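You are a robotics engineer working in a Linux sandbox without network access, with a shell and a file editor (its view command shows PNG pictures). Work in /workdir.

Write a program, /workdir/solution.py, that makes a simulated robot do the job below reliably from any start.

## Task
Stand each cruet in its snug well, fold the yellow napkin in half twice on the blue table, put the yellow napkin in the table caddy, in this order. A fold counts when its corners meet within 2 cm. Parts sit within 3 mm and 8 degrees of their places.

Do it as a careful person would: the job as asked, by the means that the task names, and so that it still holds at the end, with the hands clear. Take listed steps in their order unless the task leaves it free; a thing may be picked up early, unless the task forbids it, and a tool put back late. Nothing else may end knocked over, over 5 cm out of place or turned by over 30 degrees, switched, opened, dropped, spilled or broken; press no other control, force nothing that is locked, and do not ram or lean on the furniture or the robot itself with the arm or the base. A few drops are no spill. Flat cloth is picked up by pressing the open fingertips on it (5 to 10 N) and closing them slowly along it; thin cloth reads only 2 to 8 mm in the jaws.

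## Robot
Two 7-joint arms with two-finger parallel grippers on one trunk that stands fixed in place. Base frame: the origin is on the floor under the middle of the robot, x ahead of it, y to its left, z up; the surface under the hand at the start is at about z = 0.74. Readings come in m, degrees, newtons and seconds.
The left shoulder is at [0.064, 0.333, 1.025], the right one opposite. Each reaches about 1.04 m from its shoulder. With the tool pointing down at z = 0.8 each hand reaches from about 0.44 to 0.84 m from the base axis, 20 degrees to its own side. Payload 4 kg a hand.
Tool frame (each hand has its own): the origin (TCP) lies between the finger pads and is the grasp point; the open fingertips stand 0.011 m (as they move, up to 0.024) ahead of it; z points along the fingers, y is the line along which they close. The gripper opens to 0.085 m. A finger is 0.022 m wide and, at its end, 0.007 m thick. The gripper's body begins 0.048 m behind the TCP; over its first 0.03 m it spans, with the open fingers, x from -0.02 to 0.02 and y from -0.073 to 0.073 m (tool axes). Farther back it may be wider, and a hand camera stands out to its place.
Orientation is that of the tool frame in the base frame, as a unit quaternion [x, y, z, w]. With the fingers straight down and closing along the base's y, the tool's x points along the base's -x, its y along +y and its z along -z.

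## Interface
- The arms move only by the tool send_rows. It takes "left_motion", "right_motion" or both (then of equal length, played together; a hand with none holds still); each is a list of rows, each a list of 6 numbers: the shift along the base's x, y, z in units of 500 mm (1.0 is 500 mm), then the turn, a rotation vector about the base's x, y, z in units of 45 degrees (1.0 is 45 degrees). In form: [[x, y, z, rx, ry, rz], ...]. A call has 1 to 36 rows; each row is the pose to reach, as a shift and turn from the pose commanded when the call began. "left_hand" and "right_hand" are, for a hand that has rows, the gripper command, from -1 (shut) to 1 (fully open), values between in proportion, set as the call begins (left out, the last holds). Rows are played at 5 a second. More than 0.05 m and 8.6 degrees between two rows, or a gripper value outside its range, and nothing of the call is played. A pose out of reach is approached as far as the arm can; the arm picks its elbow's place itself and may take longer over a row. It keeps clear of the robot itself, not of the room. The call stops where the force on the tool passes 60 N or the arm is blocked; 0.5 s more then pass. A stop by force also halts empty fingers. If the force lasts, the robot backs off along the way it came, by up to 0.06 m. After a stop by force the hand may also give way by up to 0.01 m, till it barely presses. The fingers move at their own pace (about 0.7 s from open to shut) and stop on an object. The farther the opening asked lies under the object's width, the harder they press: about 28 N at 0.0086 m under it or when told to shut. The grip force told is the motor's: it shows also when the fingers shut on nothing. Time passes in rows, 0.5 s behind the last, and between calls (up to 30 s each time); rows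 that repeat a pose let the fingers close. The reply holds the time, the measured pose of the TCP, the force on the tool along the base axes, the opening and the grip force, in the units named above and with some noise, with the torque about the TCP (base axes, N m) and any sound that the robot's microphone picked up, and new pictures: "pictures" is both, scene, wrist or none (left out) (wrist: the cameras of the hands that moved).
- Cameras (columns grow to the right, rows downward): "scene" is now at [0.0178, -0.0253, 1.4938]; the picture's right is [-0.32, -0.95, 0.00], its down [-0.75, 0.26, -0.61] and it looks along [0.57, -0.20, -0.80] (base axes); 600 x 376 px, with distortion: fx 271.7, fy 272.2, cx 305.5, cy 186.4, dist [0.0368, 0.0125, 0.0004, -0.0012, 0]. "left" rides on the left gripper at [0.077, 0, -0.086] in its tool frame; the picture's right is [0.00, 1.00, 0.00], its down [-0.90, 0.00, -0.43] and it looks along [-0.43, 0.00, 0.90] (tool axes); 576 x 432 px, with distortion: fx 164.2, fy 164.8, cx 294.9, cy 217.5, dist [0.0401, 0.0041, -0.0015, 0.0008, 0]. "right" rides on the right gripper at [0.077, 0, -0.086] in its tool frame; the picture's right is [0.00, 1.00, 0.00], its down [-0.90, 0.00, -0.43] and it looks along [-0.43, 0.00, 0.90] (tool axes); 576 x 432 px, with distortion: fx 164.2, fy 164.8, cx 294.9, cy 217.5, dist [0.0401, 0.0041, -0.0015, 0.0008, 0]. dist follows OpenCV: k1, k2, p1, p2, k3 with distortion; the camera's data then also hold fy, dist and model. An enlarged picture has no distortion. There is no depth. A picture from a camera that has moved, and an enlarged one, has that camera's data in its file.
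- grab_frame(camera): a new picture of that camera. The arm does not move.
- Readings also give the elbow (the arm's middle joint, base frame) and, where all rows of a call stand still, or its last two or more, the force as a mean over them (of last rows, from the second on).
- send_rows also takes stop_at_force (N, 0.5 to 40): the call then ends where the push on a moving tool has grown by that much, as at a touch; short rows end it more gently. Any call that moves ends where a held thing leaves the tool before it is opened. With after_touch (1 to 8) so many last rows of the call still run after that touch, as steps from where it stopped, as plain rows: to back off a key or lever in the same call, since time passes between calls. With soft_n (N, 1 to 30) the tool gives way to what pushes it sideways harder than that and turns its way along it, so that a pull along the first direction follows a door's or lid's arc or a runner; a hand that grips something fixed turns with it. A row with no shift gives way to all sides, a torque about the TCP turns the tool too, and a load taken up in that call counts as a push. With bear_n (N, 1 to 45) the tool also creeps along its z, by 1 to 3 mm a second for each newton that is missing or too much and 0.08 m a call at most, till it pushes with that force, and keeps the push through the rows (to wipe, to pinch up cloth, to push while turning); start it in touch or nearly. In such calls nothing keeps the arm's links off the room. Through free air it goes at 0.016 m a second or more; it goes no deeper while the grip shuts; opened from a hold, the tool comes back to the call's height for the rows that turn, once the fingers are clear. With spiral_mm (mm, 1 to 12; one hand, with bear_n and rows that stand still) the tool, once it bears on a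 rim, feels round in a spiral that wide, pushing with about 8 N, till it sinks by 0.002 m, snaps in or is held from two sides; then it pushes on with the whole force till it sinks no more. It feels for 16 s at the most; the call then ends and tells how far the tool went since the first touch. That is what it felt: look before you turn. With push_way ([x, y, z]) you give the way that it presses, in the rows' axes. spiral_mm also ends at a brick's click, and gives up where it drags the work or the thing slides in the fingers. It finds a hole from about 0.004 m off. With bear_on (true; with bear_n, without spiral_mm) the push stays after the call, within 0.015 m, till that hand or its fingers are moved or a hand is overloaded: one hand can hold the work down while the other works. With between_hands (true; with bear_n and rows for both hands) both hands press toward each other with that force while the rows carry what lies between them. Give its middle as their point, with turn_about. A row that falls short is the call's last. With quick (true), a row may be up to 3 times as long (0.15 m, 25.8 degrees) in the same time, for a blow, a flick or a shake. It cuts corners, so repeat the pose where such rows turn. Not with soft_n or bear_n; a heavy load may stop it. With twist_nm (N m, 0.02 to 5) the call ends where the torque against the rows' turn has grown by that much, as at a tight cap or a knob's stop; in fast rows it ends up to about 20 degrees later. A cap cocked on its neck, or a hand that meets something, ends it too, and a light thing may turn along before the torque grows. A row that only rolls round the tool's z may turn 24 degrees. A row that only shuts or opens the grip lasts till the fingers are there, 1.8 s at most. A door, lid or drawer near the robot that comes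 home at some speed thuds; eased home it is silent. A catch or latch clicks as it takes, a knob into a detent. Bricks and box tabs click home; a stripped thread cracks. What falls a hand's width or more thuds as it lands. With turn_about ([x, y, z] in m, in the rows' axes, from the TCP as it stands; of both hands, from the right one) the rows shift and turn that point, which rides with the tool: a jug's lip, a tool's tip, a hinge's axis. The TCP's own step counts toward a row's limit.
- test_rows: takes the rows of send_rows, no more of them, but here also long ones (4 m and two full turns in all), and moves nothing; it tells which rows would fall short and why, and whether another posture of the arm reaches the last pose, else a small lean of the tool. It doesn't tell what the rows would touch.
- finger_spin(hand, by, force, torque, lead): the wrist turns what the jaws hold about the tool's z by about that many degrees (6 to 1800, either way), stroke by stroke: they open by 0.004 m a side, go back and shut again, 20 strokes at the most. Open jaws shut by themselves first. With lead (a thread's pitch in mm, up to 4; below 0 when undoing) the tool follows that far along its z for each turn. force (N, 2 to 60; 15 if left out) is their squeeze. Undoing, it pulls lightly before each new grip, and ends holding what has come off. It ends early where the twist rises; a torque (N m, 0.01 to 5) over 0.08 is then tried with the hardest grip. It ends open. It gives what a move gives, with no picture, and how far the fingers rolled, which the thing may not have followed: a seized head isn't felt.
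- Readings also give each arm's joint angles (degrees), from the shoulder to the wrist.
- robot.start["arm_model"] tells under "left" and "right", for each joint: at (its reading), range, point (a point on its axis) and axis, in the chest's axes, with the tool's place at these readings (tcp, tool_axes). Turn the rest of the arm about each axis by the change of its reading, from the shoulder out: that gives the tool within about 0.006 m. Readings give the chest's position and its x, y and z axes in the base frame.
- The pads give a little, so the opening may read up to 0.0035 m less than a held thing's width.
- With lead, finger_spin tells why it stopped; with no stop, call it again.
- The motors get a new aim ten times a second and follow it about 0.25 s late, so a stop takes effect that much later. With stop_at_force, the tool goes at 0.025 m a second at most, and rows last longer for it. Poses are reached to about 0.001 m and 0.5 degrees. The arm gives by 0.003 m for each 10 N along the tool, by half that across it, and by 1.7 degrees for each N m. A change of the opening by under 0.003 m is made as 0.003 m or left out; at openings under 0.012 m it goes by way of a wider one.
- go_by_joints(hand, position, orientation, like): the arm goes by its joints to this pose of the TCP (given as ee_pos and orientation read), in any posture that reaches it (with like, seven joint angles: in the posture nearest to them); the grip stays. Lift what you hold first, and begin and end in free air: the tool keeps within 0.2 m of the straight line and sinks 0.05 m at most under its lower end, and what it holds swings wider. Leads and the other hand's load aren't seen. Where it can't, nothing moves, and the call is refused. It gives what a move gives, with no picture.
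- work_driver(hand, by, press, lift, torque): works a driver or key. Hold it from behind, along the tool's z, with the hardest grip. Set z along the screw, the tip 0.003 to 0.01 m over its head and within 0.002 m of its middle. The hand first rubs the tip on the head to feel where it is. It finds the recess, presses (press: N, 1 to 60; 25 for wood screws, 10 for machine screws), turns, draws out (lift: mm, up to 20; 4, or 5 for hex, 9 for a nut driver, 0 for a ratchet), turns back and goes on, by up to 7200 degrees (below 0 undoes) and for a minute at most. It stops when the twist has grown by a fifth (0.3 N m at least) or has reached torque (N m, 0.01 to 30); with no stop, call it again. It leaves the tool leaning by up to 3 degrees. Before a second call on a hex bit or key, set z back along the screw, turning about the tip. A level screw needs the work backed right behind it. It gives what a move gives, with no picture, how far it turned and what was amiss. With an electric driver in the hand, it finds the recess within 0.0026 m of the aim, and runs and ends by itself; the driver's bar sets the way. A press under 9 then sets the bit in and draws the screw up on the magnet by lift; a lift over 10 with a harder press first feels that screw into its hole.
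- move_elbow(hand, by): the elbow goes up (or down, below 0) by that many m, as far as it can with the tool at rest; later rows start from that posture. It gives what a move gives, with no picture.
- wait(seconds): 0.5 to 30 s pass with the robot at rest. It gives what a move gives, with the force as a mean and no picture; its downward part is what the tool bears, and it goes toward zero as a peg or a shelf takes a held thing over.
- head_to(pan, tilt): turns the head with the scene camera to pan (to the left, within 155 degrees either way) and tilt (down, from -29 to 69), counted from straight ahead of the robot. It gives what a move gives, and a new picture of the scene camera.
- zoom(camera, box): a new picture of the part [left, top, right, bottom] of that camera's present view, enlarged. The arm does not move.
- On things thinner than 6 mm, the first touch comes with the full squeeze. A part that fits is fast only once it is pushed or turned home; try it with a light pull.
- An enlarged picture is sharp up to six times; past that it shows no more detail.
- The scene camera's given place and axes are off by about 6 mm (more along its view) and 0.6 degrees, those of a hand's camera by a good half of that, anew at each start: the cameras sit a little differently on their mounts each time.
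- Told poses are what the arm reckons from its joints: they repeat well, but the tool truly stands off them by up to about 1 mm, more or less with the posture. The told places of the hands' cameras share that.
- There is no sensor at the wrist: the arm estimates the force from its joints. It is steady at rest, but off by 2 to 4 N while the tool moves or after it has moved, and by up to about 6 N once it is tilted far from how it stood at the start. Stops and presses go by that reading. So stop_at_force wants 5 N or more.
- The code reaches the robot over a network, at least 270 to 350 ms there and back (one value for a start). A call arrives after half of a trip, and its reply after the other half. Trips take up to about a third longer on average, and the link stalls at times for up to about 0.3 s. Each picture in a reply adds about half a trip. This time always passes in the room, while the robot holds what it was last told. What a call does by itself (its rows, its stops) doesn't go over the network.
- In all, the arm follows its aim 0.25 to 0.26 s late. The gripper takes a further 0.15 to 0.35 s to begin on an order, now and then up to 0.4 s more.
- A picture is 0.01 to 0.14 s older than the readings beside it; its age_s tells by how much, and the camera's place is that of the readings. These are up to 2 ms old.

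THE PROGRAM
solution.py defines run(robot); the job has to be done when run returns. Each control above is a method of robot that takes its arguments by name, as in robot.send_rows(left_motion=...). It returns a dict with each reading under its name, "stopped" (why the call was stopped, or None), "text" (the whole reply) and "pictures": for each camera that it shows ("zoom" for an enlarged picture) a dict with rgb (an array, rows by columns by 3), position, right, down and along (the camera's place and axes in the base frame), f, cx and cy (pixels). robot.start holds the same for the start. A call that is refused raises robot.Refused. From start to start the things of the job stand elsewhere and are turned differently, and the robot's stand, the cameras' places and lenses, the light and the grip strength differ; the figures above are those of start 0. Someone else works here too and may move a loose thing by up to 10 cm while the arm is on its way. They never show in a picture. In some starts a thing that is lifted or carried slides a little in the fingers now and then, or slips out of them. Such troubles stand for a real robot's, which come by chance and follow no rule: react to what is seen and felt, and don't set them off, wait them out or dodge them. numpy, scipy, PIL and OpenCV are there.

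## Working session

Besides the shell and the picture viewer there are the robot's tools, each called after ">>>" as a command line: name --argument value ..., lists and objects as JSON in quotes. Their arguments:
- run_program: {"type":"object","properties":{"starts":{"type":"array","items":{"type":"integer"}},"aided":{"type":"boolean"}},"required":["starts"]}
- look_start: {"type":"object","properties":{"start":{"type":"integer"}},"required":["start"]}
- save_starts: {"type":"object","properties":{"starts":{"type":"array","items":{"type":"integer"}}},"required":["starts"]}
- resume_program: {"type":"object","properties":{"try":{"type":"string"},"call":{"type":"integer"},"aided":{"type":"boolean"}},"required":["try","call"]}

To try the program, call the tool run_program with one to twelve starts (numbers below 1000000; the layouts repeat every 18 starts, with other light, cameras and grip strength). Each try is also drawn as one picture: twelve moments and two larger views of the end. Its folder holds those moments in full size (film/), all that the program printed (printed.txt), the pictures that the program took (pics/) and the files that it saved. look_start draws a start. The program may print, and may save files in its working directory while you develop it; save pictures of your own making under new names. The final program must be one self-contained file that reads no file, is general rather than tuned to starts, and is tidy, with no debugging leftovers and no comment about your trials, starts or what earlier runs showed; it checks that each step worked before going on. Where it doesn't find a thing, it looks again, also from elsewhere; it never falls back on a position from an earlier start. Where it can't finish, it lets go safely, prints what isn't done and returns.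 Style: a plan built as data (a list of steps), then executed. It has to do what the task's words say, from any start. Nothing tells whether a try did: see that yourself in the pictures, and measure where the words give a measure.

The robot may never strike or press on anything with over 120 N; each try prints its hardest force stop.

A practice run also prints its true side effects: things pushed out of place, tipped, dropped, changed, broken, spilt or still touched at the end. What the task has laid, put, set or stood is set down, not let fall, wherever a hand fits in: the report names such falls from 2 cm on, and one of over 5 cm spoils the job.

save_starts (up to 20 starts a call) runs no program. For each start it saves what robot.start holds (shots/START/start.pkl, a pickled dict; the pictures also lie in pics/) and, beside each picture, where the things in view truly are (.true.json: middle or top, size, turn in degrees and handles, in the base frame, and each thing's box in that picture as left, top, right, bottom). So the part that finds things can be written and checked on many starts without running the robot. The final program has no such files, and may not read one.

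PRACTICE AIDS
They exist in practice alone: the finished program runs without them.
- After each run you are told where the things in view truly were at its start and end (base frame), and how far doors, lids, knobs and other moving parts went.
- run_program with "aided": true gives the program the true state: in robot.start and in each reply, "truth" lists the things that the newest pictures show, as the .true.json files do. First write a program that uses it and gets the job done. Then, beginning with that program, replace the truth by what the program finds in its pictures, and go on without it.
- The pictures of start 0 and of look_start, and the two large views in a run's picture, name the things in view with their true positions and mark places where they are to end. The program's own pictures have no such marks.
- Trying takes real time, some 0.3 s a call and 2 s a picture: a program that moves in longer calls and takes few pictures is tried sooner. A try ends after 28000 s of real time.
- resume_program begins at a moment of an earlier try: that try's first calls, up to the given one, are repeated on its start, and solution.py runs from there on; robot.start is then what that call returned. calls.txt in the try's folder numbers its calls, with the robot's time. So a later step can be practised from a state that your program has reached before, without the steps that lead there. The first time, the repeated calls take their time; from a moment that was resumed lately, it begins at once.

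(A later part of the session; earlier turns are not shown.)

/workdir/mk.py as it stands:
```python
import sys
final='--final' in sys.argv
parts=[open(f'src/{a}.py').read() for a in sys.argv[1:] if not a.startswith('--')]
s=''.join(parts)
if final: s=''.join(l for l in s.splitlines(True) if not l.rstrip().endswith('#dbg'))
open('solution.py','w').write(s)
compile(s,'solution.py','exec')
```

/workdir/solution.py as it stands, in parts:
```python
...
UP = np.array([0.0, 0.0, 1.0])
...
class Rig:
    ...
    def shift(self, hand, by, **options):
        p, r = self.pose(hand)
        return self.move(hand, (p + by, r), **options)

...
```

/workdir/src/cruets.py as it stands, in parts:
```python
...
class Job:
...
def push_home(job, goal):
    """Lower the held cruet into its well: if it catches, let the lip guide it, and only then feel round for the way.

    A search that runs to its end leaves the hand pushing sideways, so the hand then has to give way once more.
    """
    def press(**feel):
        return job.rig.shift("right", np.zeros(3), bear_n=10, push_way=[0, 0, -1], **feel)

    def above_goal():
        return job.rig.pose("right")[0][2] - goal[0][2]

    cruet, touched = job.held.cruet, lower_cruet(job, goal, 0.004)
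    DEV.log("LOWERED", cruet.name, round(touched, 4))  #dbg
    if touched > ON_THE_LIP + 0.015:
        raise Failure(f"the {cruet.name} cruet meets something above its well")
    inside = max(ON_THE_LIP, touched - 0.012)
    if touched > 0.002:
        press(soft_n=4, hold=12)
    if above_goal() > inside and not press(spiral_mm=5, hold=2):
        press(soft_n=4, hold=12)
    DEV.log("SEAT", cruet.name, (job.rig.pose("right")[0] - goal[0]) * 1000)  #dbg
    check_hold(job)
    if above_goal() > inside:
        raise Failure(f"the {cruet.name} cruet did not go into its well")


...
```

```bash
cd /workdir; python - <<'E'
s=open('src/cruets.py').read()
s=s.replace('''    A search that runs to its end leaves the hand pushing sideways, so the hand then has to give way once more.
''','''    A search that runs to its end leaves the arm's aim off to one side, which a stop by force sets right.
''')
s=s.replace('''    if above_goal() > inside and not press(spiral_mm=5, hold=2):
        press(soft_n=4, hold=12)
''','''    if above_goal() > inside and not press(spiral_mm=5, hold=2):
        job.rig.shift("right", -UP * 0.01, stop_at_force=6)
''')
open('src/cruets.py','w').write(s)
E
python mk.py core sight seen cruets cloth main --final; awk 'length>120' solution.py | head; python t_unused.py; grep -n -i "truth\|debug\|DEV\b\|pickle\|open(" solution.py | head; cp solution.py my/final_051.py; mkdir -p my/src_051; cp src/{core,dev,sight,seen,cruets,cloth,main}.py my/src_051/; diff my/final_048.py solution.py | grep "^>" | cut -c1-125; sed -n 1535,1915p solution.py
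```

```text
unused ['__init__']
attrs []
> def edge_scores(view, field, points, normals, shifts):
>     """How well an outline lies on edges of the picture, for each row of shifts of its points."""
>     pixels = view.pixels(points + shifts)
>     outlines = [edge_scores(view, field, *outline(cruet, stance, view.origin, 0.005), shifts[:, None])
>                 for view, field in zip(views, fields)]
> def stance_in_well(views, cruet, well):
>     """How a cruet stands or leans in its well, judged by its top alone; None unless every view shows that top."""
>     leans, scores = 0.01 * np.array(list(product(range(-18, 19), range(-18, 19), [0]))), []
>     for view in (view.coarse(well, 0.0009) for view in views):
>         points, normals = outline(cruet, Stance(well, UP), view.origin, 0.002)
>         heights = points[:, 2:] - well[2]
>         top = heights[:, 0] > cruet.height - (0.045 if cruet.necked else 0.02)
>         scores.append(edge_scores(view, edge_field(view), points[top], normals[top], leans[:, None] * heights[top]))
>     scores = np.min(scores, 0)
>     return Stance(well, unit(UP + leans[scores.argmax()])) if scores.max() > 0.42 else None
> 
> 
>         top = job.caddy.well(cruet) + UP * cruet.height
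>         off_well = norm(stance.point(cruet.height) - top) if stance.upright() else np.inf
>         if off_well > 0.035 or score < (0.95 if off_well < 0.006 else 0.85):
>             if off_well < 0.006:
>     in_wells = [Match(1.0, cruet, stance_in_well(views, cruet, job.caddy.well(cruet))) for cruet in job.missing()]
>     note_matches(job, [match for match in in_wells if match.stance is not None])
>     def choose(stance, tilt, play):
>         bearing = job.rig.arms["right"].bearing(stance.foot)
>         options = [(abs(turn) * 3e-5, (stance.point(GRASP_HEIGHT), tool(bearing + turn, tilt)))
>     carries, in_well = [], Stance(job.caddy.well(cruet), UP)
>         pick, place = choose(job.stances[cruet], tilt, PICK_PLAY), choose(in_well, tilt, PLACE_PLAY)
>     """Lower the held cruet into its well: if it catches, let the lip guide it, and only then feel round for the way.
> 
>     A search that runs to its end leaves the arm's aim off to one side, which a stop by force sets right.
>     """
>     def press(**feel):
>         return job.rig.shift("right", np.zeros(3), bear_n=10, push_way=[0, 0, -1], **feel)
> 
>     def above_goal():
>         return job.rig.pose("right")[0][2] - goal[0][2]
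> 
>     cruet, touched = job.held.cruet, lower_cruet(job, goal, 0.004)
>     if touched > 0.002:
>         press(soft_n=4, hold=12)
>     if above_goal() > inside and not press(spiral_mm=5, hold=2):
>         job.rig.shift("right", -UP * 0.01, stop_at_force=6)
>     if above_goal() > inside:
>     """Stand up the cruets that are wedged, or have fallen where the hand has room; it may take more than one grasp."""
>         elif norm(job.standing(cruet).axis[:2]) > 0.05:
>             pick_standing(job, cruet)
>             set_cruet_aside(job)
    """The pose in which the fingertips just touch `point` from above."""
    turn = tool(yaw, tilt)
    return point + UP * 0.011 * np.sin(np.radians(tilt)) - turn.apply(UP * tip_reach(gap)), turn


def press_and_lead(job, stages, gap):
    """Press the fingertips on the napkin in the first stage, and slide it through the others."""
    rig, start = job.rig, stages[0]
    hover(job, start)
    lead(job, shifted(start, UP * 0.03), start, grip=gap, hold=2)
    stay(job, start, hold=4, **PRESS)
    sunk = {hand: UP * (rig.pose(hand)[0] - start[hand][0])[2] for hand in start}
    rig.follow({hand: [(stage[hand][0] + sunk[hand], stage[hand][1]) for stage in stages[1:]] for hand in start},
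               step=0.011, hold=0, **PRESS)
    rise(job, start)


def fingertip_poses(job, hand, points, gap=0.0):
    """Poses for pressing on these points in turn, as upright as the reach allows and clear of the cruets."""
    arm, spheres, posts, options = job.rig.arms[hand], hand_spheres(gap), job.posts(), []
    for turn in (0, 15, -15, 30, -30, 45, -45):
        yaw = arm.bearing(points[0]) + turn
        for tilt in range(0, 56, 2):
            poses = [pressing(point, yaw, tilt, gap) for point in points]
            if all(arm.stretch(raised(pose, z)) < WRIST_REACH - 0.01 for pose in poses for z in (TABLE_Z, FREE_Z)):
                room = min(clearance(pose, spheres, posts) for pose in poses)
                options.append((min(room, 0.015) - abs(turn) * 1e-5, room, poses))
                break
    _, room, poses = max(options, key=lambda option: option[0], default=(0, -1.0, None))
    if room < 0:
        raise Failure(f"the {hand} hand has no free way to the napkin")
    return poses


def drag(job, ways):
    """Drag points of the napkin with shut fingertips; `ways` gives each hand its places."""
    poses = {hand: fingertip_poses(job, hand, job.edge.point(places, 0.004)) for hand, places in ways.items()}
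    press_and_lead(job, [dict(zip(poses, stage)) for stage in zip(*poses.values())], 0.0)


def slide(job, way):
    """Shift and turn the whole napkin under the right hand's open fingertips, through (place, angle)."""
    press_and_lead(job, [{"right": pressing(job.edge.point(place, 0.004), job.edge.yaw + angle, gap=FULL_GAP)}
                         for place, angle in way], FULL_GAP)


def stretch_diagonal(job, napkin):
    """Hold the near left corner and draw the far right one away, which opens the folds and undoes a shear."""
    corners = napkin.near_corners()
    angle = side_of(corners)[1]
    inward, right = toward(angle), toward(angle - 90)
    held = corners[0] + 0.025 * (inward + right)
    far = napkin.tip(angle - 45) - 0.02 * inward - 0.035 * right
    length = max(0.393, norm(far - held) + 0.008 + 0.003 * min(napkin.lean() - BEST_LEAN, 5))
    drag(job, {"left": [held, held], "right": [far, held + length * toward(angle - 44)]})


def draw_back(job, napkin):
    """Draw what hangs over the edge back onto the table; cloth can be pulled but not pushed."""
    depth = min(0.24, napkin.outline[:, 0].max() - 0.07)
    row = napkin.outline[np.abs(napkin.outline[:, 0] - depth) < 0.02, 1]
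    ends = (row.max() - 0.04, row.min() + 0.04)
    drag(job, {hand: [(depth, along), (depth + 0.045, along)] for hand, along in zip(HANDS, ends)})


def draw_near(job, napkin):
    """Draw the crumpled napkin into its lane by its near left corner, and only then toward the table's edge."""
    along, lane = napkin.tip(135)[1] - 0.07, job.lane + SIDE / 2 - 0.07
    inward = napkin.near_side(along) + 0.014
    drag(job, {"right": [(inward, along), (inward, lane), (0.055, lane)]})


def draw_corners(job, corners, goal):
    """Draw both near corners to a line along the table's edge, at `goal` inward from it."""
    across, span = unit(corners[0] - corners[1]), min(norm(corners[0] - corners[1]) + 0.004, SIDE) / 2 - 0.025
    inward = np.array([across[1], -across[0]])
    drag(job, {hand: [corner + 0.04 * inward - side * 0.025 * across, (goal + 0.04, job.lane + side * span)]
               for hand, corner, side in zip(HANDS, corners, (1, -1))})


def spread_napkin(job, overhang):
    """Draw the napkin out square, with its near side straight and a little over the table's edge.

    What hangs over the edge droops and looks too short, so the last pull is measured on the table.
    """
    pulled, stretches, droop = False, 0, -0.011
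    for _ in range(12):
        napkin = view_napkin(job)
        corners = napkin.near_corners()
        nearest, farthest = corners[:, 0].min(), corners[:, 0].max()
        staged = farthest < 0.05 and farthest - nearest < 0.03 and abs(corners[:, 1].mean() - job.lane) < 0.025
        if pulled and nearest > -0.04 and farthest < droop:
            return napkin
        if nearest + farthest < -0.01 or pulled and nearest < -0.008:
            draw_back(job, napkin)
            pulled, droop = False, 0.005
        elif staged and (not stretches or napkin.lean() > BEST_LEAN + 2 and stretches < 3):
            stretch_diagonal(job, napkin)
            pulled, stretches = False, stretches + 1
        elif corners[0][0] > 0.11:
            draw_near(job, napkin)
        else:
            pulled = staged and nearest > -0.008
            draw_corners(job, corners, -overhang if pulled else 0.015)
    raise Failure("the napkin's near side does not come to lie along the table's edge")


def turn_strip(job):
    """Turn the once folded napkin clockwise until one of its ends faces the robot."""
    napkin = view_napkin(job)
    if abs(np.sin(np.radians(napkin.angle))) < 0.3:
        return
    angle, way = (napkin.angle - 20) % 180 - 70, []
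    for share in np.linspace(0, 1, 7):
        turned = np.radians(90 * share)
        clear = 0.01 + SIDE / 2 * np.sin(turned) + SIDE / 4 * np.cos(turned) if share else 0
        place = (max(napkin.middle[0], clear), napkin.middle[1] + (job.lane - napkin.middle[1]) * share)
        way.append((place, angle + (-90 - angle) * share))
    slide(job, way)


def bring_to_edge(job, overhang, press_at):
    """Slide the folded napkin until its near side lies square to the table's edge and hangs over it.

    What hangs over is in shade, so the last pull is measured on the table and checked at the far side.
    """
    far_side = None
    for _ in range(6):
        napkin = view_napkin(job)
        corners = napkin.near_corners()
        ends = np.array([(napkin.near_side(along), along) for along in corners[:, 1] + [-0.02, 0.02]])
        if far_side and abs(napkin.outline[:, 0].max() - far_side) < 0.008 and ends[:, 0].max() < 0.004:
            return napkin
        middle, angle = side_of(ends)
        far_side = ((napkin.outline - middle) @ toward(angle)).max() - overhang if ends[:, 0].min() > 0.004 else None
        goal = -overhang if far_side else 0.02
        slide(job, [(middle + toward(angle) * press_at, angle), ((goal + press_at, job.lane), 0)])
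    raise Failure("the napkin does not come to lie at the table's edge")


# ---------------------------------------------------------------- holding and folding the napkin

LANDING = 0.035

# Each hand's distance from its corner and its yaw; the napkin's overhang; how far it then hangs down, and in which way.
Grasp = namedtuple("Grasp", "hands overhang length slant")
Fold = namedtuple("Fold", "grasp width allowance skew largest")
FIRST_FOLD = Fold(Grasp({"left": (-0.0225, -20), "right": (0.0225, 32)}, 0.019, SIDE, 0),
                  width=SIDE - 0.002, allowance=(-0.007, 0.007), skew=3.0, largest=(0.378, 0.19))
SECOND_FOLD = Fold(Grasp({"left": (-0.03, -35), "right": (0.0225, 45)}, 0.025, SIDE, 0),
                   width=0.0, allowance=(-0.012, -0.005), skew=0.0, largest=(0.205, 0.195))
CORNER_GRASP = Grasp({"left": (-0.042, -18)}, 0.031, 0.205, -35)


def facing(tip, yaw, gap):
    """The pose in which the fingers stand one above the other, and the lower one ends at `tip`."""
    turn = tool(yaw, 55, 270)
    return tip - turn.apply([0, gap / 2, tip_reach(gap)]), turn


def withdrawn(pose, back, lift):
    return pose[0] - at_height(pose[1].apply(UP), 0) * back + UP * lift, pose[1]


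class Hold:
    """Hands that hold one side of the napkin, and move as one with that side.

    A stage tells where the held part of that side is: its place, its height, and how it is turned and tipped forward.
    """

    def __init__(self, job, grasp, poses, place, height):
        self.job, self.length, self.slant, self.place = job, grasp.length, grasp.slant, place
        start, back = job.edge.point(place, height), Rotation.from_euler("z", -job.edge.yaw, degrees=True)
        self.grips = {hand: (back.apply(p - start), back * r) for hand, (p, r) in poses.items()}

    def widen(self, by):
        self.grips = {hand: (p + heading(90) * np.sign(p[1]) * by / 2, r) for hand, (p, r) in self.grips.items()}

    def at(self, place, height, angle=0, dip=0):
        turn = Rotation.from_euler("ZYZ", [self.job.edge.yaw + angle + self.slant, dip, -self.slant], degrees=True)
        origin = self.job.edge.point(place, height)
        return {hand: (origin + turn.apply(p), turn * r) for hand, (p, r) in self.grips.items()}

    def within_reach(self, place, height, angle=0, dip=0):
        """The stage, tipped forward as far as asked or else as the arms' reach allows."""
        stages = [self.at(place, height, angle, less) for less in np.arange(dip, -21, -5)]
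        stretches = [max(self.job.rig.arms[hand].stretch(pose) for hand, pose in stage.items()) for stage in stages]
        return stages[np.maximum(stretches, WRIST_REACH - 0.01).argmin()]

    def laying(self, end, angle, floor=0.0, dip=20):
        """Stages that trail the hanging napkin out flat, turned by `angle`, until the held part is at `end`."""
        hanging = self.length + np.array([(0.005, 0.045), (0, -0.01), (-0.06, -0.02)])
        return [self.within_reach(end + toward(angle + self.slant) * ahead, floor + height, angle, dip)
                for ahead, height in (*hanging, (0.025, 0.06), (0, 0.02))]

    def firm(self, least=0.0007):
        return [least < self.job.rig.gap(hand) < 0.009 for hand in self.grips]

    def lead(self, *stages, **options):
        lead(self.job, *stages, **options)
        if not all(self.firm()):
            raise Failure("the napkin slipped out of the fingers")

    def release(self, gap=0.016, back=0.043, lift=0.006):
        stay(self.job, self.grips, grip=max(gap, *map(self.job.rig.gap, self.grips)))
        self.job.hold = None
        go(self.job, {hand: withdrawn(self.job.rig.pose(hand), back, lift) for hand in self.grips}, step=0.01, hold=0)
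        rise(self.job, self.grips)

    def lay_back(self):
        """Lay the napkin down in its lane as it lay before, and let go."""
        rig, stages = self.job.rig, self.laying(np.array([0.04, self.place[1]]), 0)
        for stage in [{hand: raised(rig.pose(hand), p[2]) for hand, (p, _) in stages[0].items()}] + stages:
            for _ in range(3):
                if not any(self.firm()) or not go(self.job, stage, step=0.02, hold=0):
                    break
        self.release(0.022)


def view_lane(job):
    return job.rig.look("scene", job.edge.point((0.15, job.lane)), 0.3)


def align_head(job, napkin):
    """The table's edge as the head camera sees it, shifted so that its places agree with the hand camera's."""
    view = view_lane(job)
    edge = fit_edge(view, job.edge, job.lane) or job.edge
    along = (Napkin(view, edge, job.lane, depth=0.11).near_corners() - napkin.near_corners())[0, 1]
    job.head_edge = Edge(*edge.point((0, along))[:2], edge.yaw)


def has_moved(job, napkin):
    """Whether the head camera now sees the table's blue where the napkin lay."""
    rgb, seen = job.head_edge.chart(job.lane).draw(view_lane(job), TABLE_Z)
    inner = cv2.erode(napkin.mask.astype(np.uint8), disc(0.014 / napkin.chart.cell)) > 0
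    return (inner & seen & (blueness(rgb) > 0.15)).sum() * napkin.chart.cell ** 2 > 0.001


def take_overhang(job, napkin, grasp):
    """Take the overhanging side by its faces, next to its corners.

    The lower fingers lift it from below and then stand still while the jaws shut, so that the layers do not shift.
    """
    rig, edge, corners, height = job.rig, job.edge, napkin.near_corners(), 0.009
    places = {hand: np.array([0.002 - 0.011 * abs(np.sin(np.radians(yaw))), corner[1] + inset])
              for corner, (hand, (inset, yaw)) in zip(corners, grasp.hands.items())}

    def fingers(back, height, gap=0.06):
        return {hand: facing(edge.point(places[hand] - toward(yaw) * back, height), edge.yaw + yaw, gap)
                for hand, (_, yaw) in grasp.hands.items()}

    align_head(job, napkin)
    hover(job, fingers(0.052, -0.028))
    lead(job, fingers(0.052, -0.028), grip=0.06, step=0.035)
    if has_moved(job, napkin):
        raise Failure("the napkin no longer lies where it lay")
    place = np.array([0.0025 - grasp.overhang, corners[:, 1].mean() if len(places) == 2 else places["left"][1]])
    job.hold = Hold(job, grasp, fingers(0, height, 0), place, height)
    for back in (0.0095, 0.0135):
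        lead(job, fingers(back, -0.028), step=0.012, stop_at_force=10)
        if not go(job, fingers(back, 0.003), step=0.008, hold=0, stop_at_force=10):
            break
    else:
        raise Failure("a finger catches under the table's edge")
    lead(job, fingers(0, height), step=0.008)
    for gap in (0.04, 0.02, 0.0):
        paths = {hand: [rig.pose(hand), pose] for hand, pose in fingers(0, height, gap).items()}
        rig.follow(paths, grip=gap, hold=0 if gap else 3)
    if not all(job.hold.firm(0.0011)):
        job.hold.release(0.04, lift=0.0)
        raise Failure("the napkin's side was not caught")
    job.hold.lead(job.hold.at(place, 0.05), step=0.02, hold=0)
    return job.hold


def fold_over(job, napkin, fold):
    """Hang the napkin up by its near side, draw its far side onto the table, and lay the near side on it."""
    corners, lane = napkin.near_corners(), job.lane
    width = corners[0, 1] - corners[1, 1]
    hold = take_overhang(job, napkin, fold.grasp)
    wider = np.clip(fold.width - width, 0, 0.02)
    hold.widen(wider)
    hold.lead(hold.at((0.02, lane), 0.2, dip=15), hold.at((0.02, lane), 0.37, dip=25),
              hold.at((-0.06, lane), 0.37, dip=25), step=0.025, hold=2)
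    hold.lead(hold.at((-0.05, lane), 0.14, dip=25), hold.at((LANDING + 0.2, lane), 0.14), step=0.02, hold=2)
    lying = Napkin(view_lane(job), job.head_edge, lane, depth=0.13)
    lower = lying.near_corners()
    if abs(norm(lower[0] - lower[1]) - width - wider) > 0.04 or np.ptp(lower[:, 0]) > 0.045:
        raise Failure("the napkin's far side has not come to lie straight")
    inward = np.mean([lying.near_side(along) for along in np.linspace(lower[0, 1] - 0.02, lower[1, 1] + 0.02, 7)])
    goal = np.array([inward, lower[0, 1] - (width + wider) / 2]) + fold.allowance
    hold.lead(*(hold.at(goal + INWARD * ahead, height, fold.skew)
                for ahead, height in ((0.15, 0.15), (0.04, 0.06), (0, 0.024), (0, 0.014))), step=0.013, hold=2)
    hold.release()


def fold_once(job):
    napkin = spread_napkin(job, FIRST_FOLD.grasp.overhang)
    fold_over(job, napkin, FIRST_FOLD)


def fold_again(job):
    napkin = bring_to_edge(job, SECOND_FOLD.grasp.overhang, 0.12)
    fold_over(job, napkin, SECOND_FOLD)


def check_fold(job, fold):
    """A fold whose corners do not meet shows as an outline that is too large."""
    napkin = view_napkin(job)
    if napkin.length > fold.largest[0] or napkin.width > fold.largest[1]:
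        raise Failure(f"the folded napkin measures {napkin.length * 1000:.0f} by {napkin.width * 1000:.0f} mm")


# ---------------------------------------------------------------- putting the napkin in the caddy

def bay(job):
    """The place of the middle of the caddy's open compartment."""
    return job.edge.place(job.caddy.point(0, BAY_ACROSS, 0))


def update_caddy(job, view, partial=False):
    """Find the caddy in a hand camera's picture; returns how far it has moved, as far as that view can tell."""
    caddy, score = spot_caddy(view, Chart.around(job.caddy, 0.32, 0.002), job.caddy.yaw + np.arange(-21, 22, 1.5))
    moved = norm(np.array(caddy[:2]) - job.caddy[:2])
    if not partial and score < (0.3 if moved < 0.05 else 0.45):
        raise Failure("the caddy is not in sight")
    if score < (0.6 if moved < 0.05 or partial else 0.45):
        return 0.0
    job.caddy = caddy
    return moved


def plan_laying(job, hold):
    """The stages that lay the napkin in the caddy: squarely in its middle, as far as reach and cruets allow."""
    arm, spheres, posts, options = job.rig.arms["left"], hand_spheres(0.022), job.posts(), []
    yaw, aside = job.caddy.yaw - job.edge.yaw, SIDE / 4 + CORNER_GRASP.hands["left"][0]
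    for side, along, across, dip in product((0, 90, 180, 270), (0, -0.04, 0.04), (0, -0.014), (20, 32, 44)):
        angle = wrap(yaw + side)
        middle = bay(job) + toward(yaw) * along + toward(yaw + 90) * across
        end = middle - toward(angle) * SIDE / 4 + toward(angle + 90) * aside
        stages = hold.laying(end, angle, CADDY_FLOOR - TABLE_Z, dip)
        poses = [stage["left"] for stage in stages] + [withdrawn(stages[-1]["left"], 0.04, 0.02)]
        overreach = max(0, max(arm.stretch(pose) for pose in poses) - WRIST_REACH)
        room = min(clearance(pose, spheres, posts) for pose in poses)
        if overreach < 0.025 and room > 0.002:
            cost = 3e-5 * abs(angle) + 1e-4 * dip + 0.05 * abs(along) + 0.2 * abs(across) + 0.5 * overreach
            options.append((cost - min(room, 0.015), stages))
    for _, stages in sorted(options, key=lambda option: option[0]):
        if arm.solve(stages[-1]["left"]) is not None:
            return stages
    raise Failure("the hand has no free way into the caddy")


def put_in_caddy(job):
    """Take the napkin where its four corners meet, so that they stay together, and trail it into the caddy."""
    find_caddy(job)
    job.lane = min(job.lane + 0.08, view_napkin(job).room()[1] - SIDE / 4 - 0.03)
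    napkin = bring_to_edge(job, CORNER_GRASP.overhang, 0.075)
    hold = take_overhang(job, napkin, CORNER_GRASP)
    high = hold.length + 0.135
    hold.lead(*(hold.within_reach(hold.place + INWARD * 0.07, height, dip=20) for height in (0.16, high)), step=0.015)
    for _ in range(4):
        hold.lead(hold.within_reach(bay(job) - INWARD * 0.06, high, dip=20), step=0.025, hold=3)
        if update_caddy(job, job.rig.look("left", at_height(job.caddy, CADDY_TOP), 0.3)) > 0.03:
            continue
        stages = plan_laying(job, hold)
        hold.lead(stages[0], step=0.02, hold=3)
        if update_caddy(job, job.rig.look("left", at_height(job.caddy, CADDY_TOP), 0.3), partial=True) < 0.012:
            hold.lead(*stages[1:], step=0.012, hold=2)
            hold.release(0.022, 0.04, 0.02)
            return
    raise Failure("the caddy does not stay in its place")


def check_caddy(job):
    """See that the napkin lies flat within the caddy; slide it in if it rests on the rim, and draw a wave out of it."""
    for may_smooth in (True, True, False, False):
        view = view_from_above(job, bay(job)[1])
        update_caddy(job, view)
        napkin = Napkin(view, job.edge, bay(job)[1], 0.014)
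        axes, (corner, short) = toward(job.caddy.yaw - job.edge.yaw + np.array([0, 90])), napkin.drawn_in_corner()
```

>>> run_program --starts '[457,458,459,460,461,462,463,464,465,466,467,468]'

```text
start 457: the program ran to its end; ended at 796 s after 310 calls; force stops 0; side effects: none; picture: runs/051_start457/film.png
truly, at the start (base frame, m): table caddy middle [0.701, 0.062, 0.753], turned 9.0 degrees; oil cruet middle [0.535, -0.587, 0.798], turned -52.0 degrees; vinegar cruet middle [0.732, -0.665, 0.793], turned -170.0 degrees; mustard cruet middle [0.628, -0.57, 0.776], turned -90.0 degrees; salt cruet middle [0.659, -0.635, 0.782], turned -91.0 degrees; pepper cruet middle [0.611, -0.626, 0.779], turned -79.0 degrees; herb cruet middle [0.493, -0.709, 0.77], turned -156.0 degrees; yellow napkin middle [0.609, -0.348, 0.749], its own corners [[0.731, -0.193, 0.741], [0.584, -0.205, 0.741], [0.474, -0.503, 0.741], [0.644, -0.484, 0.741]], 47% lying open; blue table top [0.813, -0.26, 0.74], turned -90.0 degrees; table caddy top [0.706, 0.028, 0.747], turned 9.0 degrees; cork tray middle [0.628, -0.61, 0.747], turned -90.0 degrees
truly, at the end (base frame, m): table caddy middle [0.701, 0.062, 0.753], turned 9.0 degrees; oil cruet middle [0.568, 0.159, 0.799], turned 7.0 degrees; vinegar cruet middle [0.626, 0.167, 0.794], turned -113.0 degrees; mustard cruet middle [0.678, 0.175, 0.777], turned -31.0 degrees; salt cruet middle [0.725, 0.182, 0.783], turned -37.0 degrees; pepper cruet middle [0.766, 0.188, 0.78], turned -70.0 degrees; herb cruet middle [0.803, 0.194, 0.777], turned -81.0 degrees; yellow napkin middle [0.697, 0.033, 0.75], its own corners [[0.603, 0.102, 0.749], [0.607, 0.093, 0.748], [0.609, 0.1, 0.752], [0.606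, 0.1, 0.75]], 27% lying open; blue table top [0.813, -0.26, 0.74], turned -90.0 degrees; table caddy top [0.706, 0.028, 0.747], turned 9.0 degrees
truly, parts that move: radio tuning knob turns from 0 (shut) to 270 (open) degrees: 0 at the start, 0 to 0 on the way, 0 at the end; radio volume knob turns from 0 (shut) to 270 (open) degrees: 0 at the start, 0 to 0 on the way, 0 at the end; right buffet top drawer slides from 0 (shut) to 290 (open) mm: 0 at the start, 0 to 0 on the way, 0 at the end
stand cruet 4 of 6 in its well: the mustard cruet is no longer where it was
Done: the cruets stand in their wells and the folded napkin lies in the caddy.

start 458: the program ran to its end; ended at 733 s after 296 calls; force stops 0; side effects: none; picture: runs/051_start458/film.png
truly, at the start (base frame, m): table caddy middle [0.663, 0.056, 0.753], turned -89.0 degrees; oil cruet middle [0.712, -0.573, 0.798], turned -18.0 degrees; vinegar cruet middle [0.655, -0.641, 0.793], turned -103.0 degrees; mustard cruet middle [0.616, -0.579, 0.776], turned 133.0 degrees; salt cruet middle [0.51, -0.562, 0.782], turned -61.0 degrees; pepper cruet middle [0.521, -0.606, 0.779], turned -160.0 degrees; herb cruet middle [0.562, -0.647, 0.776], turned -74.0 degrees; yellow napkin middle [0.64, -0.369, 0.753], its own corners [[0.714, -0.186, 0.741], [0.578, -0.238, 0.741], [0.584, -0.543, 0.747], [0.73, -0.485, 0.755]], 43% lying open; blue table top [0.813, -0.26, 0.74], turned -90.0 degrees; table caddy top [0.629, 0.055, 0.747], turned -89.0 degrees
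truly, at the end (base frame, m): table caddy middle [0.663, 0.056, 0.753], turned -89.0 degrees; oil cruet middle [0.777, 0.173, 0.799], turned 47.0 degrees; vinegar cruet middle [0.778, 0.116, 0.794], turned 6.0 degrees; mustard cruet middle [0.779, 0.064, 0.777], turned -175.0 degrees; salt cruet middle [0.78, 0.016, 0.783], turned 73.0 degrees; pepper cruet middle [0.78, -0.026, 0.78], turned -11.0 degrees; herb cruet middle [0.781, -0.064, 0.777], turned -22.0 degrees; yellow napkin middle [0.617, 0.051, 0.75], its own corners [[0.537, 0.134, 0.749], [0.539, 0.125, 0.748], [0.54, 0.136, 0.751], [0.536, 0.13, 0.749]], 26% lying open; blue table top [0.813, -0.26, 0.74], turned -90.0 degrees; table caddy top [0.629, 0.055, 0.747], turned -89.0 degrees
truly, parts that move: radio tuning knob turns from 0 (shut) to 270 (open) degrees: 0 at the start, 0 to 0 on the way, 0 at the end; radio volume knob turns from 0 (shut) to 270 (open) degrees: 0 at the start, 0 to 0 on the way, 0 at the end
Done: the cruets stand in their wells and the folded napkin lies in the caddy.

start 459: the program ran to its end; ended at 760 s after 293 calls; force stops 0; side effects: none; picture: runs/051_start459/film.png
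truly, at the start (base frame, m): table caddy middle [0.667, 0.086, 0.753], turned -92.0 degrees; oil cruet middle [0.649, -0.57, 0.798], turned -36.0 degrees; vinegar cruet middle [0.736, -0.65, 0.793], turned -171.0 degrees; mustard cruet middle [0.55, -0.606, 0.776], turned 7.0 degrees; salt cruet middle [0.531, -0.554, 0.782], turned -77.0 degrees; pepper cruet middle [0.485, -0.603, 0.773], turned -163.0 degrees; herb cruet middle [0.647, -0.65, 0.776], turned 21.0 degrees; yellow napkin middle [0.704, -0.313, 0.75], its own corners [[0.841, -0.173, 0.741], [0.701, -0.168, 0.741], [0.552, -0.451, 0.741], [0.723, -0.453, 0.741]], 46% lying open; blue table top [0.813, -0.26, 0.74], turned -90.0 degrees; table caddy top [0.634, 0.087, 0.747], turned -92.0 degrees; cork tray middle [0.643, -0.611, 0.747], turned -87.0 degrees
truly, at the end (base frame, m): table caddy middle [0.668, 0.086, 0.753], turned -92.0 degrees; oil cruet middle [0.786, 0.198, 0.799], turned 25.0 degrees; vinegar cruet middle [0.784, 0.141, 0.794], turned -69.0 degrees; mustard cruet middle [0.783, 0.089, 0.777], turned 96.0 degrees; salt cruet middle [0.782, 0.04, 0.783], turned 57.0 degrees; pepper cruet middle [0.779, -0.001, 0.78], turned -56.0 degrees; herb cruet middle [0.779, -0.039, 0.777], turned 87.0 degrees; yellow napkin middle [0.618, 0.087, 0.75], its own corners [[0.539, 0.169, 0.749], [0.542, 0.159, 0.748], [0.543, 0.17, 0.751], [0.537, 0.168, 0.749]], 27% lying open; blue table top [0.813, -0.26, 0.74], turned -90.0 degrees; table caddy top [0.634, 0.087, 0.747], turned -92.0 degrees
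truly, parts that move: radio tuning knob turns from 0 (shut) to 270 (open) degrees: 0 at the start, 0 to 0 on the way, 0 at the end; radio volume knob turns from 0 (shut) to 270 (open) degrees: 0 at the start, 0 to 0 on the way, 0 at the end
Done: the cruets stand in their wells and the folded napkin lies in the caddy.

start 460: the program ran to its end; ended at 843 s after 332 calls; force stops 0; side effects: none; picture: runs/051_start460/film.png
truly, at the start (base frame, m): table caddy middle [0.622, -0.005, 0.753], turned -94.0 degrees; oil cruet middle [0.727, -0.587, 0.798], turned 83.0 degrees; vinegar cruet middle [0.711, -0.664, 0.793], turned -89.0 degrees; mustard cruet middle [0.645, -0.617, 0.776], turned 98.0 degrees; salt cruet middle [0.644, -0.681, 0.782], turned -34.0 degrees; pepper cruet middle [0.55, -0.586, 0.779], turned -89.0 degrees; herb cruet middle [0.489, -0.598, 0.77], turned -150.0 degrees; yellow napkin middle [0.616, -0.415, 0.751], its own corners [[0.705, -0.239, 0.742], [0.566, -0.279, 0.741], [0.564, -0.583, 0.75], [0.684, -0.545, 0.748]], 44% lying open; blue table top [0.813, -0.31, 0.74], turned -90.0 degrees; table caddy top [0.588, -0.003, 0.747], turned -94.0 degrees; cork tray middle [0.631, -0.625, 0.747], turned -89.0 degrees
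truly, at the end (base frame, m): table caddy middle [0.622, -0.005, 0.753], turned -94.0 degrees; oil cruet middle [0.745, 0.101, 0.799], turned 155.0 degrees; vinegar cruet middle [0.741, 0.044, 0.794], turned -3.0 degrees; mustard cruet middle [0.738, -0.008, 0.777], turned -156.0 degrees; salt cruet middle [0.734, -0.056, 0.783], turned 91.0 degrees; pepper cruet middle [0.731, -0.098, 0.78], turned 11.0 degrees; herb cruet middle [0.728, -0.136, 0.777], turned -102.0 degrees; yellow napkin middle [0.583, -0.002, 0.75], its own corners [[0.519, 0.094, 0.749], [0.522, 0.092, 0.748], [0.516, 0.08, 0.751], [0.514, 0.087, 0.749]], 26% lying open; blue table top [0.813, -0.31, 0.74], turned -90.0 degrees; table caddy top [0.588, -0.003, 0.747], turned -94.0 degrees
truly, parts that move: radio tuning knob turns from 0 (shut) to 270 (open) degrees: 0 at the start, 0 to 0 on the way, 0 at the end; radio volume knob turns from 0 (shut) to 270 (open) degrees: 0 at the start, 0 to 0 on the way, 0 at the end
stand cruet 1 of 6 in its well: the herb cruet has shifted in the fingers
Done: the cruets stand in their wells and the folded napkin lies in the caddy.

start 461: the program ran to its end; ended at 694 s after 280 calls; force stops 0; side effects: none; picture: runs/051_start461/film.png
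truly, at the start (base frame, m): table caddy middle [0.618, -0.042, 0.753], turned -177.0 degrees; oil cruet middle [0.68, -0.695, 0.798], turned -93.0 degrees; vinegar cruet middle [0.658, -0.792, 0.793], turned -32.0 degrees; mustard cruet middle [0.575, -0.707, 0.776], turned 85.0 degrees; salt cruet middle [0.574, -0.759, 0.782], turned 64.0 degrees; pepper cruet middle [0.499, -0.668, 0.779], turned -146.0 degrees; herb cruet middle [0.481, -0.79, 0.776], turned 4.0 degrees; yellow napkin middle [0.602, -0.414, 0.749], its own corners [[0.707, -0.247, 0.741], [0.564, -0.273, 0.741], [0.477, -0.578, 0.741], [0.649, -0.547, 0.741]], 47% lying open; blue table top [0.763, -0.36, 0.74], turned -90.0 degrees; table caddy top [0.617, -0.009, 0.747], turned -177.0 degrees
truly, at the end (base frame, m): table caddy middle [0.619, -0.042, 0.753], turned -177.0 degrees; oil cruet middle [0.741, -0.152, 0.799], turned -29.0 degrees; vinegar cruet middle [0.683, -0.155, 0.794], turned 16.0 degrees; mustard cruet middle [0.63, -0.157, 0.777], turned 133.0 degrees; salt cruet middle [0.583, -0.16, 0.783], turned 142.0 degrees; pepper cruet middle [0.541, -0.161, 0.78], turned -100.0 degrees; herb cruet middle [0.503, -0.162, 0.777], turned 72.0 degrees; yellow napkin middle [0.613, -0.011, 0.75], its own corners [[0.532, 0.07, 0.749], [0.534, 0.062, 0.748], [0.535, 0.069, 0.752], [0.531, 0.063, 0.749]], 28% lying open; blue table top [0.763, -0.36, 0.74], turned -90.0 degrees; table caddy top [0.617, -0.009, 0.747], turned -177.0 degrees; cork tray middle [0.598, -0.73, 0.747], turned -93.0 degrees
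truly, parts that move: radio tuning knob turns from 0 (shut) to 270 (open) degrees: 0 at the start, 0 to 0 on the way, 0 at the end
Done: the cruets stand in their wells and the folded napkin lies in the caddy.

start 462: the program ran to its end; ended at 797 s after 311 calls; force stops 0; side effects: none; picture: runs/051_start462/film.png
truly, at the start (base frame, m): table caddy middle [0.613, -0.018, 0.753], turned -91.0 degrees; oil cruet middle [0.714, -0.583, 0.798], turned -84.0 degrees; vinegar cruet middle [0.723, -0.663, 0.793], turned -84.0 degrees; mustard cruet middle [0.557, -0.594, 0.776], turned 136.0 degrees; salt cruet middle [0.664, -0.678, 0.782], turned 102.0 degrees; pepper cruet middle [0.485, -0.643, 0.773], turned 59.0 degrees; herb cruet middle [0.596, -0.686, 0.776], turned 21.0 degrees; yellow napkin middle [0.652, -0.364, 0.749], its own corners [[0.757, -0.197, 0.741], [0.614, -0.223, 0.741], [0.527, -0.528, 0.741], [0.699, -0.497, 0.741]], 47% lying open; blue table top [0.813, -0.31, 0.74], turned -90.0 degrees; table caddy top [0.579, -0.018, 0.747], turned -91.0 degrees; cork tray middle [0.639, -0.632, 0.747], turned -84.0 degrees
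truly, at the end (base frame, m): table caddy middle [0.613, -0.018, 0.753], turned -91.0 degrees; oil cruet middle [0.73, 0.097, 0.799], turned -6.0 degrees; vinegar cruet middle [0.728, 0.038, 0.794], turned -14.0 degrees; mustard cruet middle [0.728, -0.013, 0.777], turned -111.0 degrees; salt cruet middle [0.727, -0.061, 0.783], turned -150.0 degrees; pepper cruet middle [0.727, -0.104, 0.78], turned 175.0 degrees; herb cruet middle [0.726, -0.141, 0.777], turned 70.0 degrees; yellow napkin middle [0.558, -0.363, 0.746], its own corners [[0.447, -0.36, 0.741], [0.49, -0.254, 0.741], [0.465, -0.257, 0.741], [0.565, -0.39, 0.742]], 31% lying open; blue table top [0.813, -0.31, 0.74], turned -90.0 degrees; table caddy top [0.579, -0.017, 0.747], turned -91.0 degrees; cork tray middle [0.639, -0.632, 0.747], turned -84.0 degrees
truly, parts that move: radio tuning knob turns from 0 (shut) to 270 (open) degrees: 0 at the start, 0 to 0 on the way, 0 at the end; radio volume knob turns from 0 (shut) to 270 (open) degrees: 0 at the start, 0 to 0 on the way, 0 at the end
fold the napkin in half: the left hand did not get to its place: out of reach
check the second fold: the folded napkin measures 199 by 198 mm
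check the second fold: the folded napkin measures 201 by 199 mm
Not done: check the second fold; put the napkin in the caddy; check the napkin in the caddy; take the hands away

start 463: the program ran to its end; ended at 715 s after 286 calls; force stops 0; side effects: none; picture: runs/051_start463/film.png
truly, at the start (base frame, m): table caddy middle [0.68, 0.06, 0.753], turned -176.0 degrees; oil cruet middle [0.71, -0.559, 0.798], turned 120.0 degrees; vinegar cruet middle [0.723, -0.652, 0.793], turned -74.0 degrees; mustard cruet middle [0.645, -0.597, 0.776], turned 153.0 degrees; salt cruet middle [0.618, -0.677, 0.782], turned 63.0 degrees; pepper cruet middle [0.539, -0.689, 0.779], turned -7.0 degrees; herb cruet middle [0.536, -0.56, 0.77], turned -141.0 degrees; yellow napkin middle [0.666, -0.368, 0.749], its own corners [[0.773, -0.203, 0.741], [0.632, -0.226, 0.741], [0.539, -0.53, 0.741], [0.71, -0.503, 0.741]], 47% lying open; blue table top [0.813, -0.26, 0.74], turned -90.0 degrees; table caddy top [0.677, 0.094, 0.747], turned -176.0 degrees
truly, at the end (base frame, m): table caddy middle [0.68, 0.06, 0.753], turned -176.0 degrees; oil cruet middle [0.805, -0.046, 0.799], turned 173.0 degrees; vinegar cruet middle [0.748, -0.05, 0.794], turned -21.0 degrees; mustard cruet middle [0.696, -0.054, 0.777], turned -169.0 degrees; salt cruet middle [0.648, -0.057, 0.783], turned 104.0 degrees; pepper cruet middle [0.605, -0.061, 0.78], turned 37.0 degrees; herb cruet middle [0.569, -0.063, 0.777], turned -89.0 degrees; yellow napkin middle [0.674, 0.097, 0.75], its own corners [[0.59, 0.174, 0.748], [0.593, 0.164, 0.748], [0.592, 0.174, 0.752], [0.588, 0.167, 0.749]], 28% lying open; blue table top [0.813, -0.26, 0.74], turned -90.0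 degrees; table caddy top [0.677, 0.094, 0.747], turned -176.0 degrees
truly, parts that move: radio tuning knob turns from 0 (shut) to 270 (open) degrees: 0 at the start, 0 to 0 on the way, 0 at the end; radio volume knob turns from 0 (shut) to 270 (open) degrees: 0 at the start, 0 to 0 on the way, 0 at the end
Done: the cruets stand in their wells and the folded napkin lies in the caddy.

start 464: the program ran to its end; ended at 753 s after 293 calls; force stops 0; side effects: none; picture: runs/051_start464/film.png
truly, at the start (base frame, m): table caddy middle [0.674, 0.017, 0.753], turned -99.0 degrees; oil cruet middle [0.716, -0.595, 0.798], turned -82.0 degrees; vinegar cruet middle [0.728, -0.675, 0.793], turned -82.0 degrees; mustard cruet middle [0.637, -0.607, 0.776], turned -82.0 degrees; salt cruet middle [0.668, -0.689, 0.782], turned -122.0 degrees; pepper cruet middle [0.529, -0.606, 0.779], turned -109.0 degrees; herb cruet middle [0.608, -0.691, 0.776], turned -157.0 degrees; yellow napkin middle [0.649, -0.39, 0.749], its own corners [[0.749, -0.221, 0.741], [0.6, -0.252, 0.741], [0.534, -0.561, 0.741], [0.7, -0.521, 0.741]], 47% lying open; blue table top [0.813, -0.31, 0.74], turned -90.0 degrees; table caddy top [0.641, 0.022, 0.747], turned -99.0 degrees; cork tray middle [0.643, -0.647, 0.747], turned -82.0 degrees
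truly, at the end (base frame, m): table caddy middle [0.674, 0.017, 0.753], turned -99.0 degrees; oil cruet middle [0.805, 0.113, 0.799], turned -14.0 degrees; vinegar cruet middle [0.796, 0.056, 0.794], turned -17.0 degrees; mustard cruet middle [0.788, 0.005, 0.777], turned 24.0 degrees; salt cruet middle [0.78, -0.043, 0.783], turned -30.0 degrees; pepper cruet middle [0.773, -0.084, 0.78], turned -5.0 degrees; herb cruet middle [0.767, -0.121, 0.777], turned -107.0 degrees; yellow napkin middle [0.633, 0.021, 0.75], its own corners [[0.568, 0.114, 0.749], [0.571, 0.11, 0.748], [0.568, 0.109, 0.751], [0.566, 0.11, 0.749]], 26% lying open; blue table top [0.813, -0.31, 0.74], turned -90.0 degrees; table caddy top [0.641, 0.022, 0.747], turned -99.0 degrees
truly, parts that move: radio tuning knob turns from 0 (shut) to 270 (open) degrees: 0 at the start, 0 to 0 on the way, 0 at the end; radio volume knob turns from 0 (shut) to 270 (open) degrees: 0 at the start, 0 to 0 on the way, 0 at the end; right buffet top drawer slides from 0 (shut) to 290 (open) mm: 0 at the start, 0 to 0 on the way, 0 at the end
Done: the cruets stand in their wells and the folded napkin lies in the caddy.

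start 465: the program ran to its end; ended at 881 s after 337 calls; force stops 0; side effects: none; picture: runs/051_start465/film.png
truly, at the start (base frame, m): table caddy middle [0.616, 0.079, 0.753], turned 82.0 degrees; oil cruet middle [0.708, -0.57, 0.798], turned -90.0 degrees; vinegar cruet middle [0.723, -0.654, 0.793], turned -103.0 degrees; mustard cruet middle [0.628, -0.57, 0.776], turned -90.0 degrees; salt cruet middle [0.628, -0.65, 0.782], turned -90.0 degrees; pepper cruet middle [0.582, -0.668, 0.779], turned -164.0 degrees; herb cruet middle [0.729, -0.512, 0.77], turned -23.0 degrees; yellow napkin middle [0.652, -0.314, 0.749], its own corners [[0.757, -0.147, 0.741], [0.614, -0.173, 0.741], [0.527, -0.478, 0.741], [0.699, -0.447, 0.741]], 47% lying open; blue table top [0.813, -0.26, 0.74], turned -90.0 degrees; table caddy top [0.649, 0.075, 0.747], turned 82.0 degrees; cork tray middle [0.628, -0.61, 0.747], turned -90.0 degrees
truly, at the end (base frame, m): table caddy middle [0.616, 0.079, 0.753], turned 82.0 degrees; oil cruet middle [0.486, -0.021, 0.799], turned -4.0 degrees; vinegar cruet middle [0.494, 0.036, 0.794], turned -33.0 degrees; mustard cruet middle [0.5, 0.089, 0.777], turned -8.0 degrees; salt cruet middle [0.506, 0.136, 0.783], turned 5.0 degrees; pepper cruet middle [0.512, 0.177, 0.78], turned -92.0 degrees; herb cruet middle [0.519, 0.214, 0.777], turned 97.0 degrees; yellow napkin middle [0.671, 0.083, 0.75], its own corners [[0.766, 0.152, 0.748], [0.764, 0.141, 0.748], [0.757, 0.148, 0.752], [0.755, 0.147, 0.749]], 27% lying open; blue table top [0.813, -0.26, 0.74], turned -90.0 degrees; table caddy top [0.649, 0.075, 0.747], turned 82.0 degrees
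truly, parts that move: radio tuning knob turns from 0 (shut) to 270 (open) degrees: 0 at the start, 0 to 0 on the way, 0 at the end; radio volume knob turns from 0 (shut) to 270 (open) degrees: 0 at the start, 0 to 0 on the way, 0 at the end
find the caddy and its wells: the views of the wells do not agree
find the caddy and its wells: the views of the wells do not agree
stand cruet 1 of 6 in its well: the herb cruet has shifted in the fingers
Done: the cruets stand in their wells and the folded napkin lies in the caddy.

start 466: the program ran to its end; ended at 710 s after 288 calls; force stops 0; side effects: none; picture: runs/051_start466/film.png
truly, at the start (base frame, m): table caddy middle [0.675, 0.058, 0.753], turned -94.0 degrees; oil cruet middle [0.681, -0.556, 0.798], turned 163.0 degrees; vinegar cruet middle [0.506, -0.625, 0.793], turned -167.0 degrees; mustard cruet middle [0.629, -0.636, 0.776], turned 45.0 degrees; salt cruet middle [0.711, -0.656, 0.782], turned -11.0 degrees; pepper cruet middle [0.553, -0.599, 0.779], turned -162.0 degrees; herb cruet middle [0.586, -0.686, 0.776], turned 111.0 degrees; yellow napkin middle [0.643, -0.352, 0.749], its own corners [[0.76, -0.193, 0.741], [0.618, -0.208, 0.741], [0.506, -0.505, 0.741], [0.681, -0.489, 0.741]], 48% lying open; blue table top [0.813, -0.26, 0.74], turned -90.0 degrees; table caddy top [0.642, 0.06, 0.747], turned -94.0 degrees; cork tray middle [0.624, -0.639, 0.747], turned -68.0 degrees
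truly, at the end (base frame, m): table caddy middle [0.675, 0.058, 0.753], turned -94.0 degrees; oil cruet middle [0.797, 0.167, 0.799], turned -178.0 degrees; vinegar cruet middle [0.794, 0.108, 0.794], turned -58.0 degrees; mustard cruet middle [0.79, 0.056, 0.777], turned 108.0 degrees; salt cruet middle [0.786, 0.008, 0.783], turned 105.0 degrees; pepper cruet middle [0.785, -0.034, 0.78], turned -96.0 degrees; herb cruet middle [0.782, -0.072, 0.777], turned 165.0 degrees; yellow napkin middle [0.635, 0.066, 0.75], its own corners [[0.561, 0.156, 0.748], [0.57, 0.153, 0.748], [0.566, 0.151, 0.753], [0.566, 0.149, 0.749]], 26% lying open; blue table top [0.813, -0.26, 0.74], turned -90.0 degrees; table caddy top [0.641, 0.06, 0.747], turned -94.0 degrees
truly, parts that move: radio tuning knob turns from 0 (shut) to 270 (open) degrees: 0 at the start, 0 to 0 on the way, 0 at the end; radio volume knob turns from 0 (shut) to 270 (open) degrees: 0 at the start, 0 to 0 on the way, 0 at the end; right buffet top drawer slides from 0 (shut) to 290 (open) mm: 0 at the start, 0 to 0 on the way, 0 at the end
Done: the cruets stand in their wells and the folded napkin lies in the caddy.

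start 467: the program ran to its end; ended at 742 s after 291 calls; force stops 0; side effects: none; picture: runs/051_start467/film.png
truly, at the start (base frame, m): table caddy middle [0.618, -0.039, 0.753], turned -88.0 degrees; oil cruet middle [0.644, -0.66, 0.798], turned 138.0 degrees; vinegar cruet middle [0.633, -0.754, 0.793], turned -94.0 degrees; mustard cruet middle [0.559, -0.649, 0.776], turned 108.0 degrees; salt cruet middle [0.561, -0.745, 0.782], turned -131.0 degrees; pepper cruet middle [0.508, -0.721, 0.779], turned -143.0 degrees; herb cruet middle [0.453, -0.772, 0.776], turned -128.0 degrees; yellow napkin middle [0.604, -0.452, 0.749], its own corners [[0.685, -0.273, 0.742], [0.538, -0.323, 0.741], [0.554, -0.621, 0.741], [0.671, -0.573, 0.741]], 46% lying open; blue table top [0.763, -0.36, 0.74], turned -90.0 degrees; table caddy top [0.585, -0.04, 0.747], turned -88.0 degrees; cork tray middle [0.555, -0.709, 0.747], turned -94.0 degrees
truly, at the end (base frame, m): table caddy middle [0.618, -0.039, 0.753], turned -88.0 degrees; oil cruet middle [0.729, 0.08, 0.799], turned -136.0 degrees; vinegar cruet middle [0.732, 0.023, 0.794], turned 21.0 degrees; mustard cruet middle [0.733, -0.03, 0.777], turned -134.0 degrees; salt cruet middle [0.735, -0.077, 0.783], turned -5.0 degrees; pepper cruet middle [0.737, -0.119, 0.78], turned -20.0 degrees; herb cruet middle [0.737, -0.157, 0.777], turned -66.0 degrees; yellow napkin middle [0.576, -0.038, 0.75], its own corners [[0.492, 0.043, 0.748], [0.501, 0.041, 0.748], [0.498, 0.038, 0.752], [0.499, 0.039, 0.749]], 26% lying open; blue table top [0.763, -0.36, 0.74], turned -90.0 degrees; table caddy top [0.585, -0.04, 0.747], turned -88.0 degrees; cork tray middle [0.555, -0.709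, 0.747], turned -94.0 degrees
truly, parts that move: radio tuning knob turns from 0 (shut) to 270 (open) degrees: 0 at the start, 0 to 0 on the way, 0 at the end; radio volume knob turns from 0 (shut) to 270 (open) degrees: 0 at the start, 0 to 0 on the way, 0 at the end; right buffet top drawer slides from 0 (shut) to 290 (open) mm: 0 at the start, 0 to 0 on the way, 0 at the end
stand cruet 5 of 6 in its well: the vinegar cruet is not seen in its well
Done: the cruets stand in their wells and the folded napkin lies in the caddy.

start 468: the program ran to its end; ended at 705 s after 284 calls; force stops 0; side effects: none; picture: runs/051_start468/film.png
truly, at the start (base frame, m): table caddy middle [0.61, 0.027, 0.753], turned -91.0 degrees; oil cruet middle [0.687, -0.572, 0.798], turned 10.0 degrees; vinegar cruet middle [0.732, -0.641, 0.793], turned -144.0 degrees; mustard cruet middle [0.613, -0.571, 0.776], turned 31.0 degrees; salt cruet middle [0.618, -0.639, 0.782], turned -41.0 degrees; pepper cruet middle [0.552, -0.595, 0.779], turned -15.0 degrees; herb cruet middle [0.484, -0.691, 0.77], turned -21.0 degrees; yellow napkin middle [0.66, -0.337, 0.749], its own corners [[0.79, -0.19, 0.741], [0.648, -0.19, 0.741], [0.512, -0.48, 0.741], [0.683, -0.477, 0.741]], 48% lying open; blue table top [0.813, -0.26, 0.74], turned -90.0 degrees; table caddy top [0.577, 0.028, 0.747], turned -91.0 degrees; cork tray middle [0.628, -0.61, 0.747], turned -90.0 degrees
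truly, at the end (base frame, m): table caddy middle [0.611, 0.027, 0.753], turned -91.0 degrees; oil cruet middle [0.728, 0.141, 0.799], turned 86.0 degrees; vinegar cruet middle [0.727, 0.082, 0.794], turned -42.0 degrees; mustard cruet middle [0.727, 0.03, 0.777], turned 142.0 degrees; salt cruet middle [0.726, -0.017, 0.783], turned 94.0 degrees; pepper cruet middle [0.725, -0.059, 0.78], turned 95.0 degrees; herb cruet middle [0.724, -0.097, 0.777], turned 39.0 degrees; yellow napkin middle [0.569, 0.033, 0.75], its own corners [[0.49, 0.117, 0.749], [0.492, 0.109, 0.748], [0.495, 0.114, 0.754], [0.491, 0.114, 0.75]], 26% lying open; blue table top [0.813, -0.26, 0.74], turned -90.0 degrees; table caddy top [0.577, 0.028, 0.747], turned -91.0 degrees
truly, parts that move: radio tuning knob turns from 0 (shut) to 270 (open) degrees: 0 at the start, 0 to 0 on the way, 0 at the end; radio volume knob turns from 0 (shut) to 270 (open) degrees: 0 at the start, 0 to 0 on the way, 0 at the end
Done: the cruets stand in their wells and the folded napkin lies in the caddy.
```

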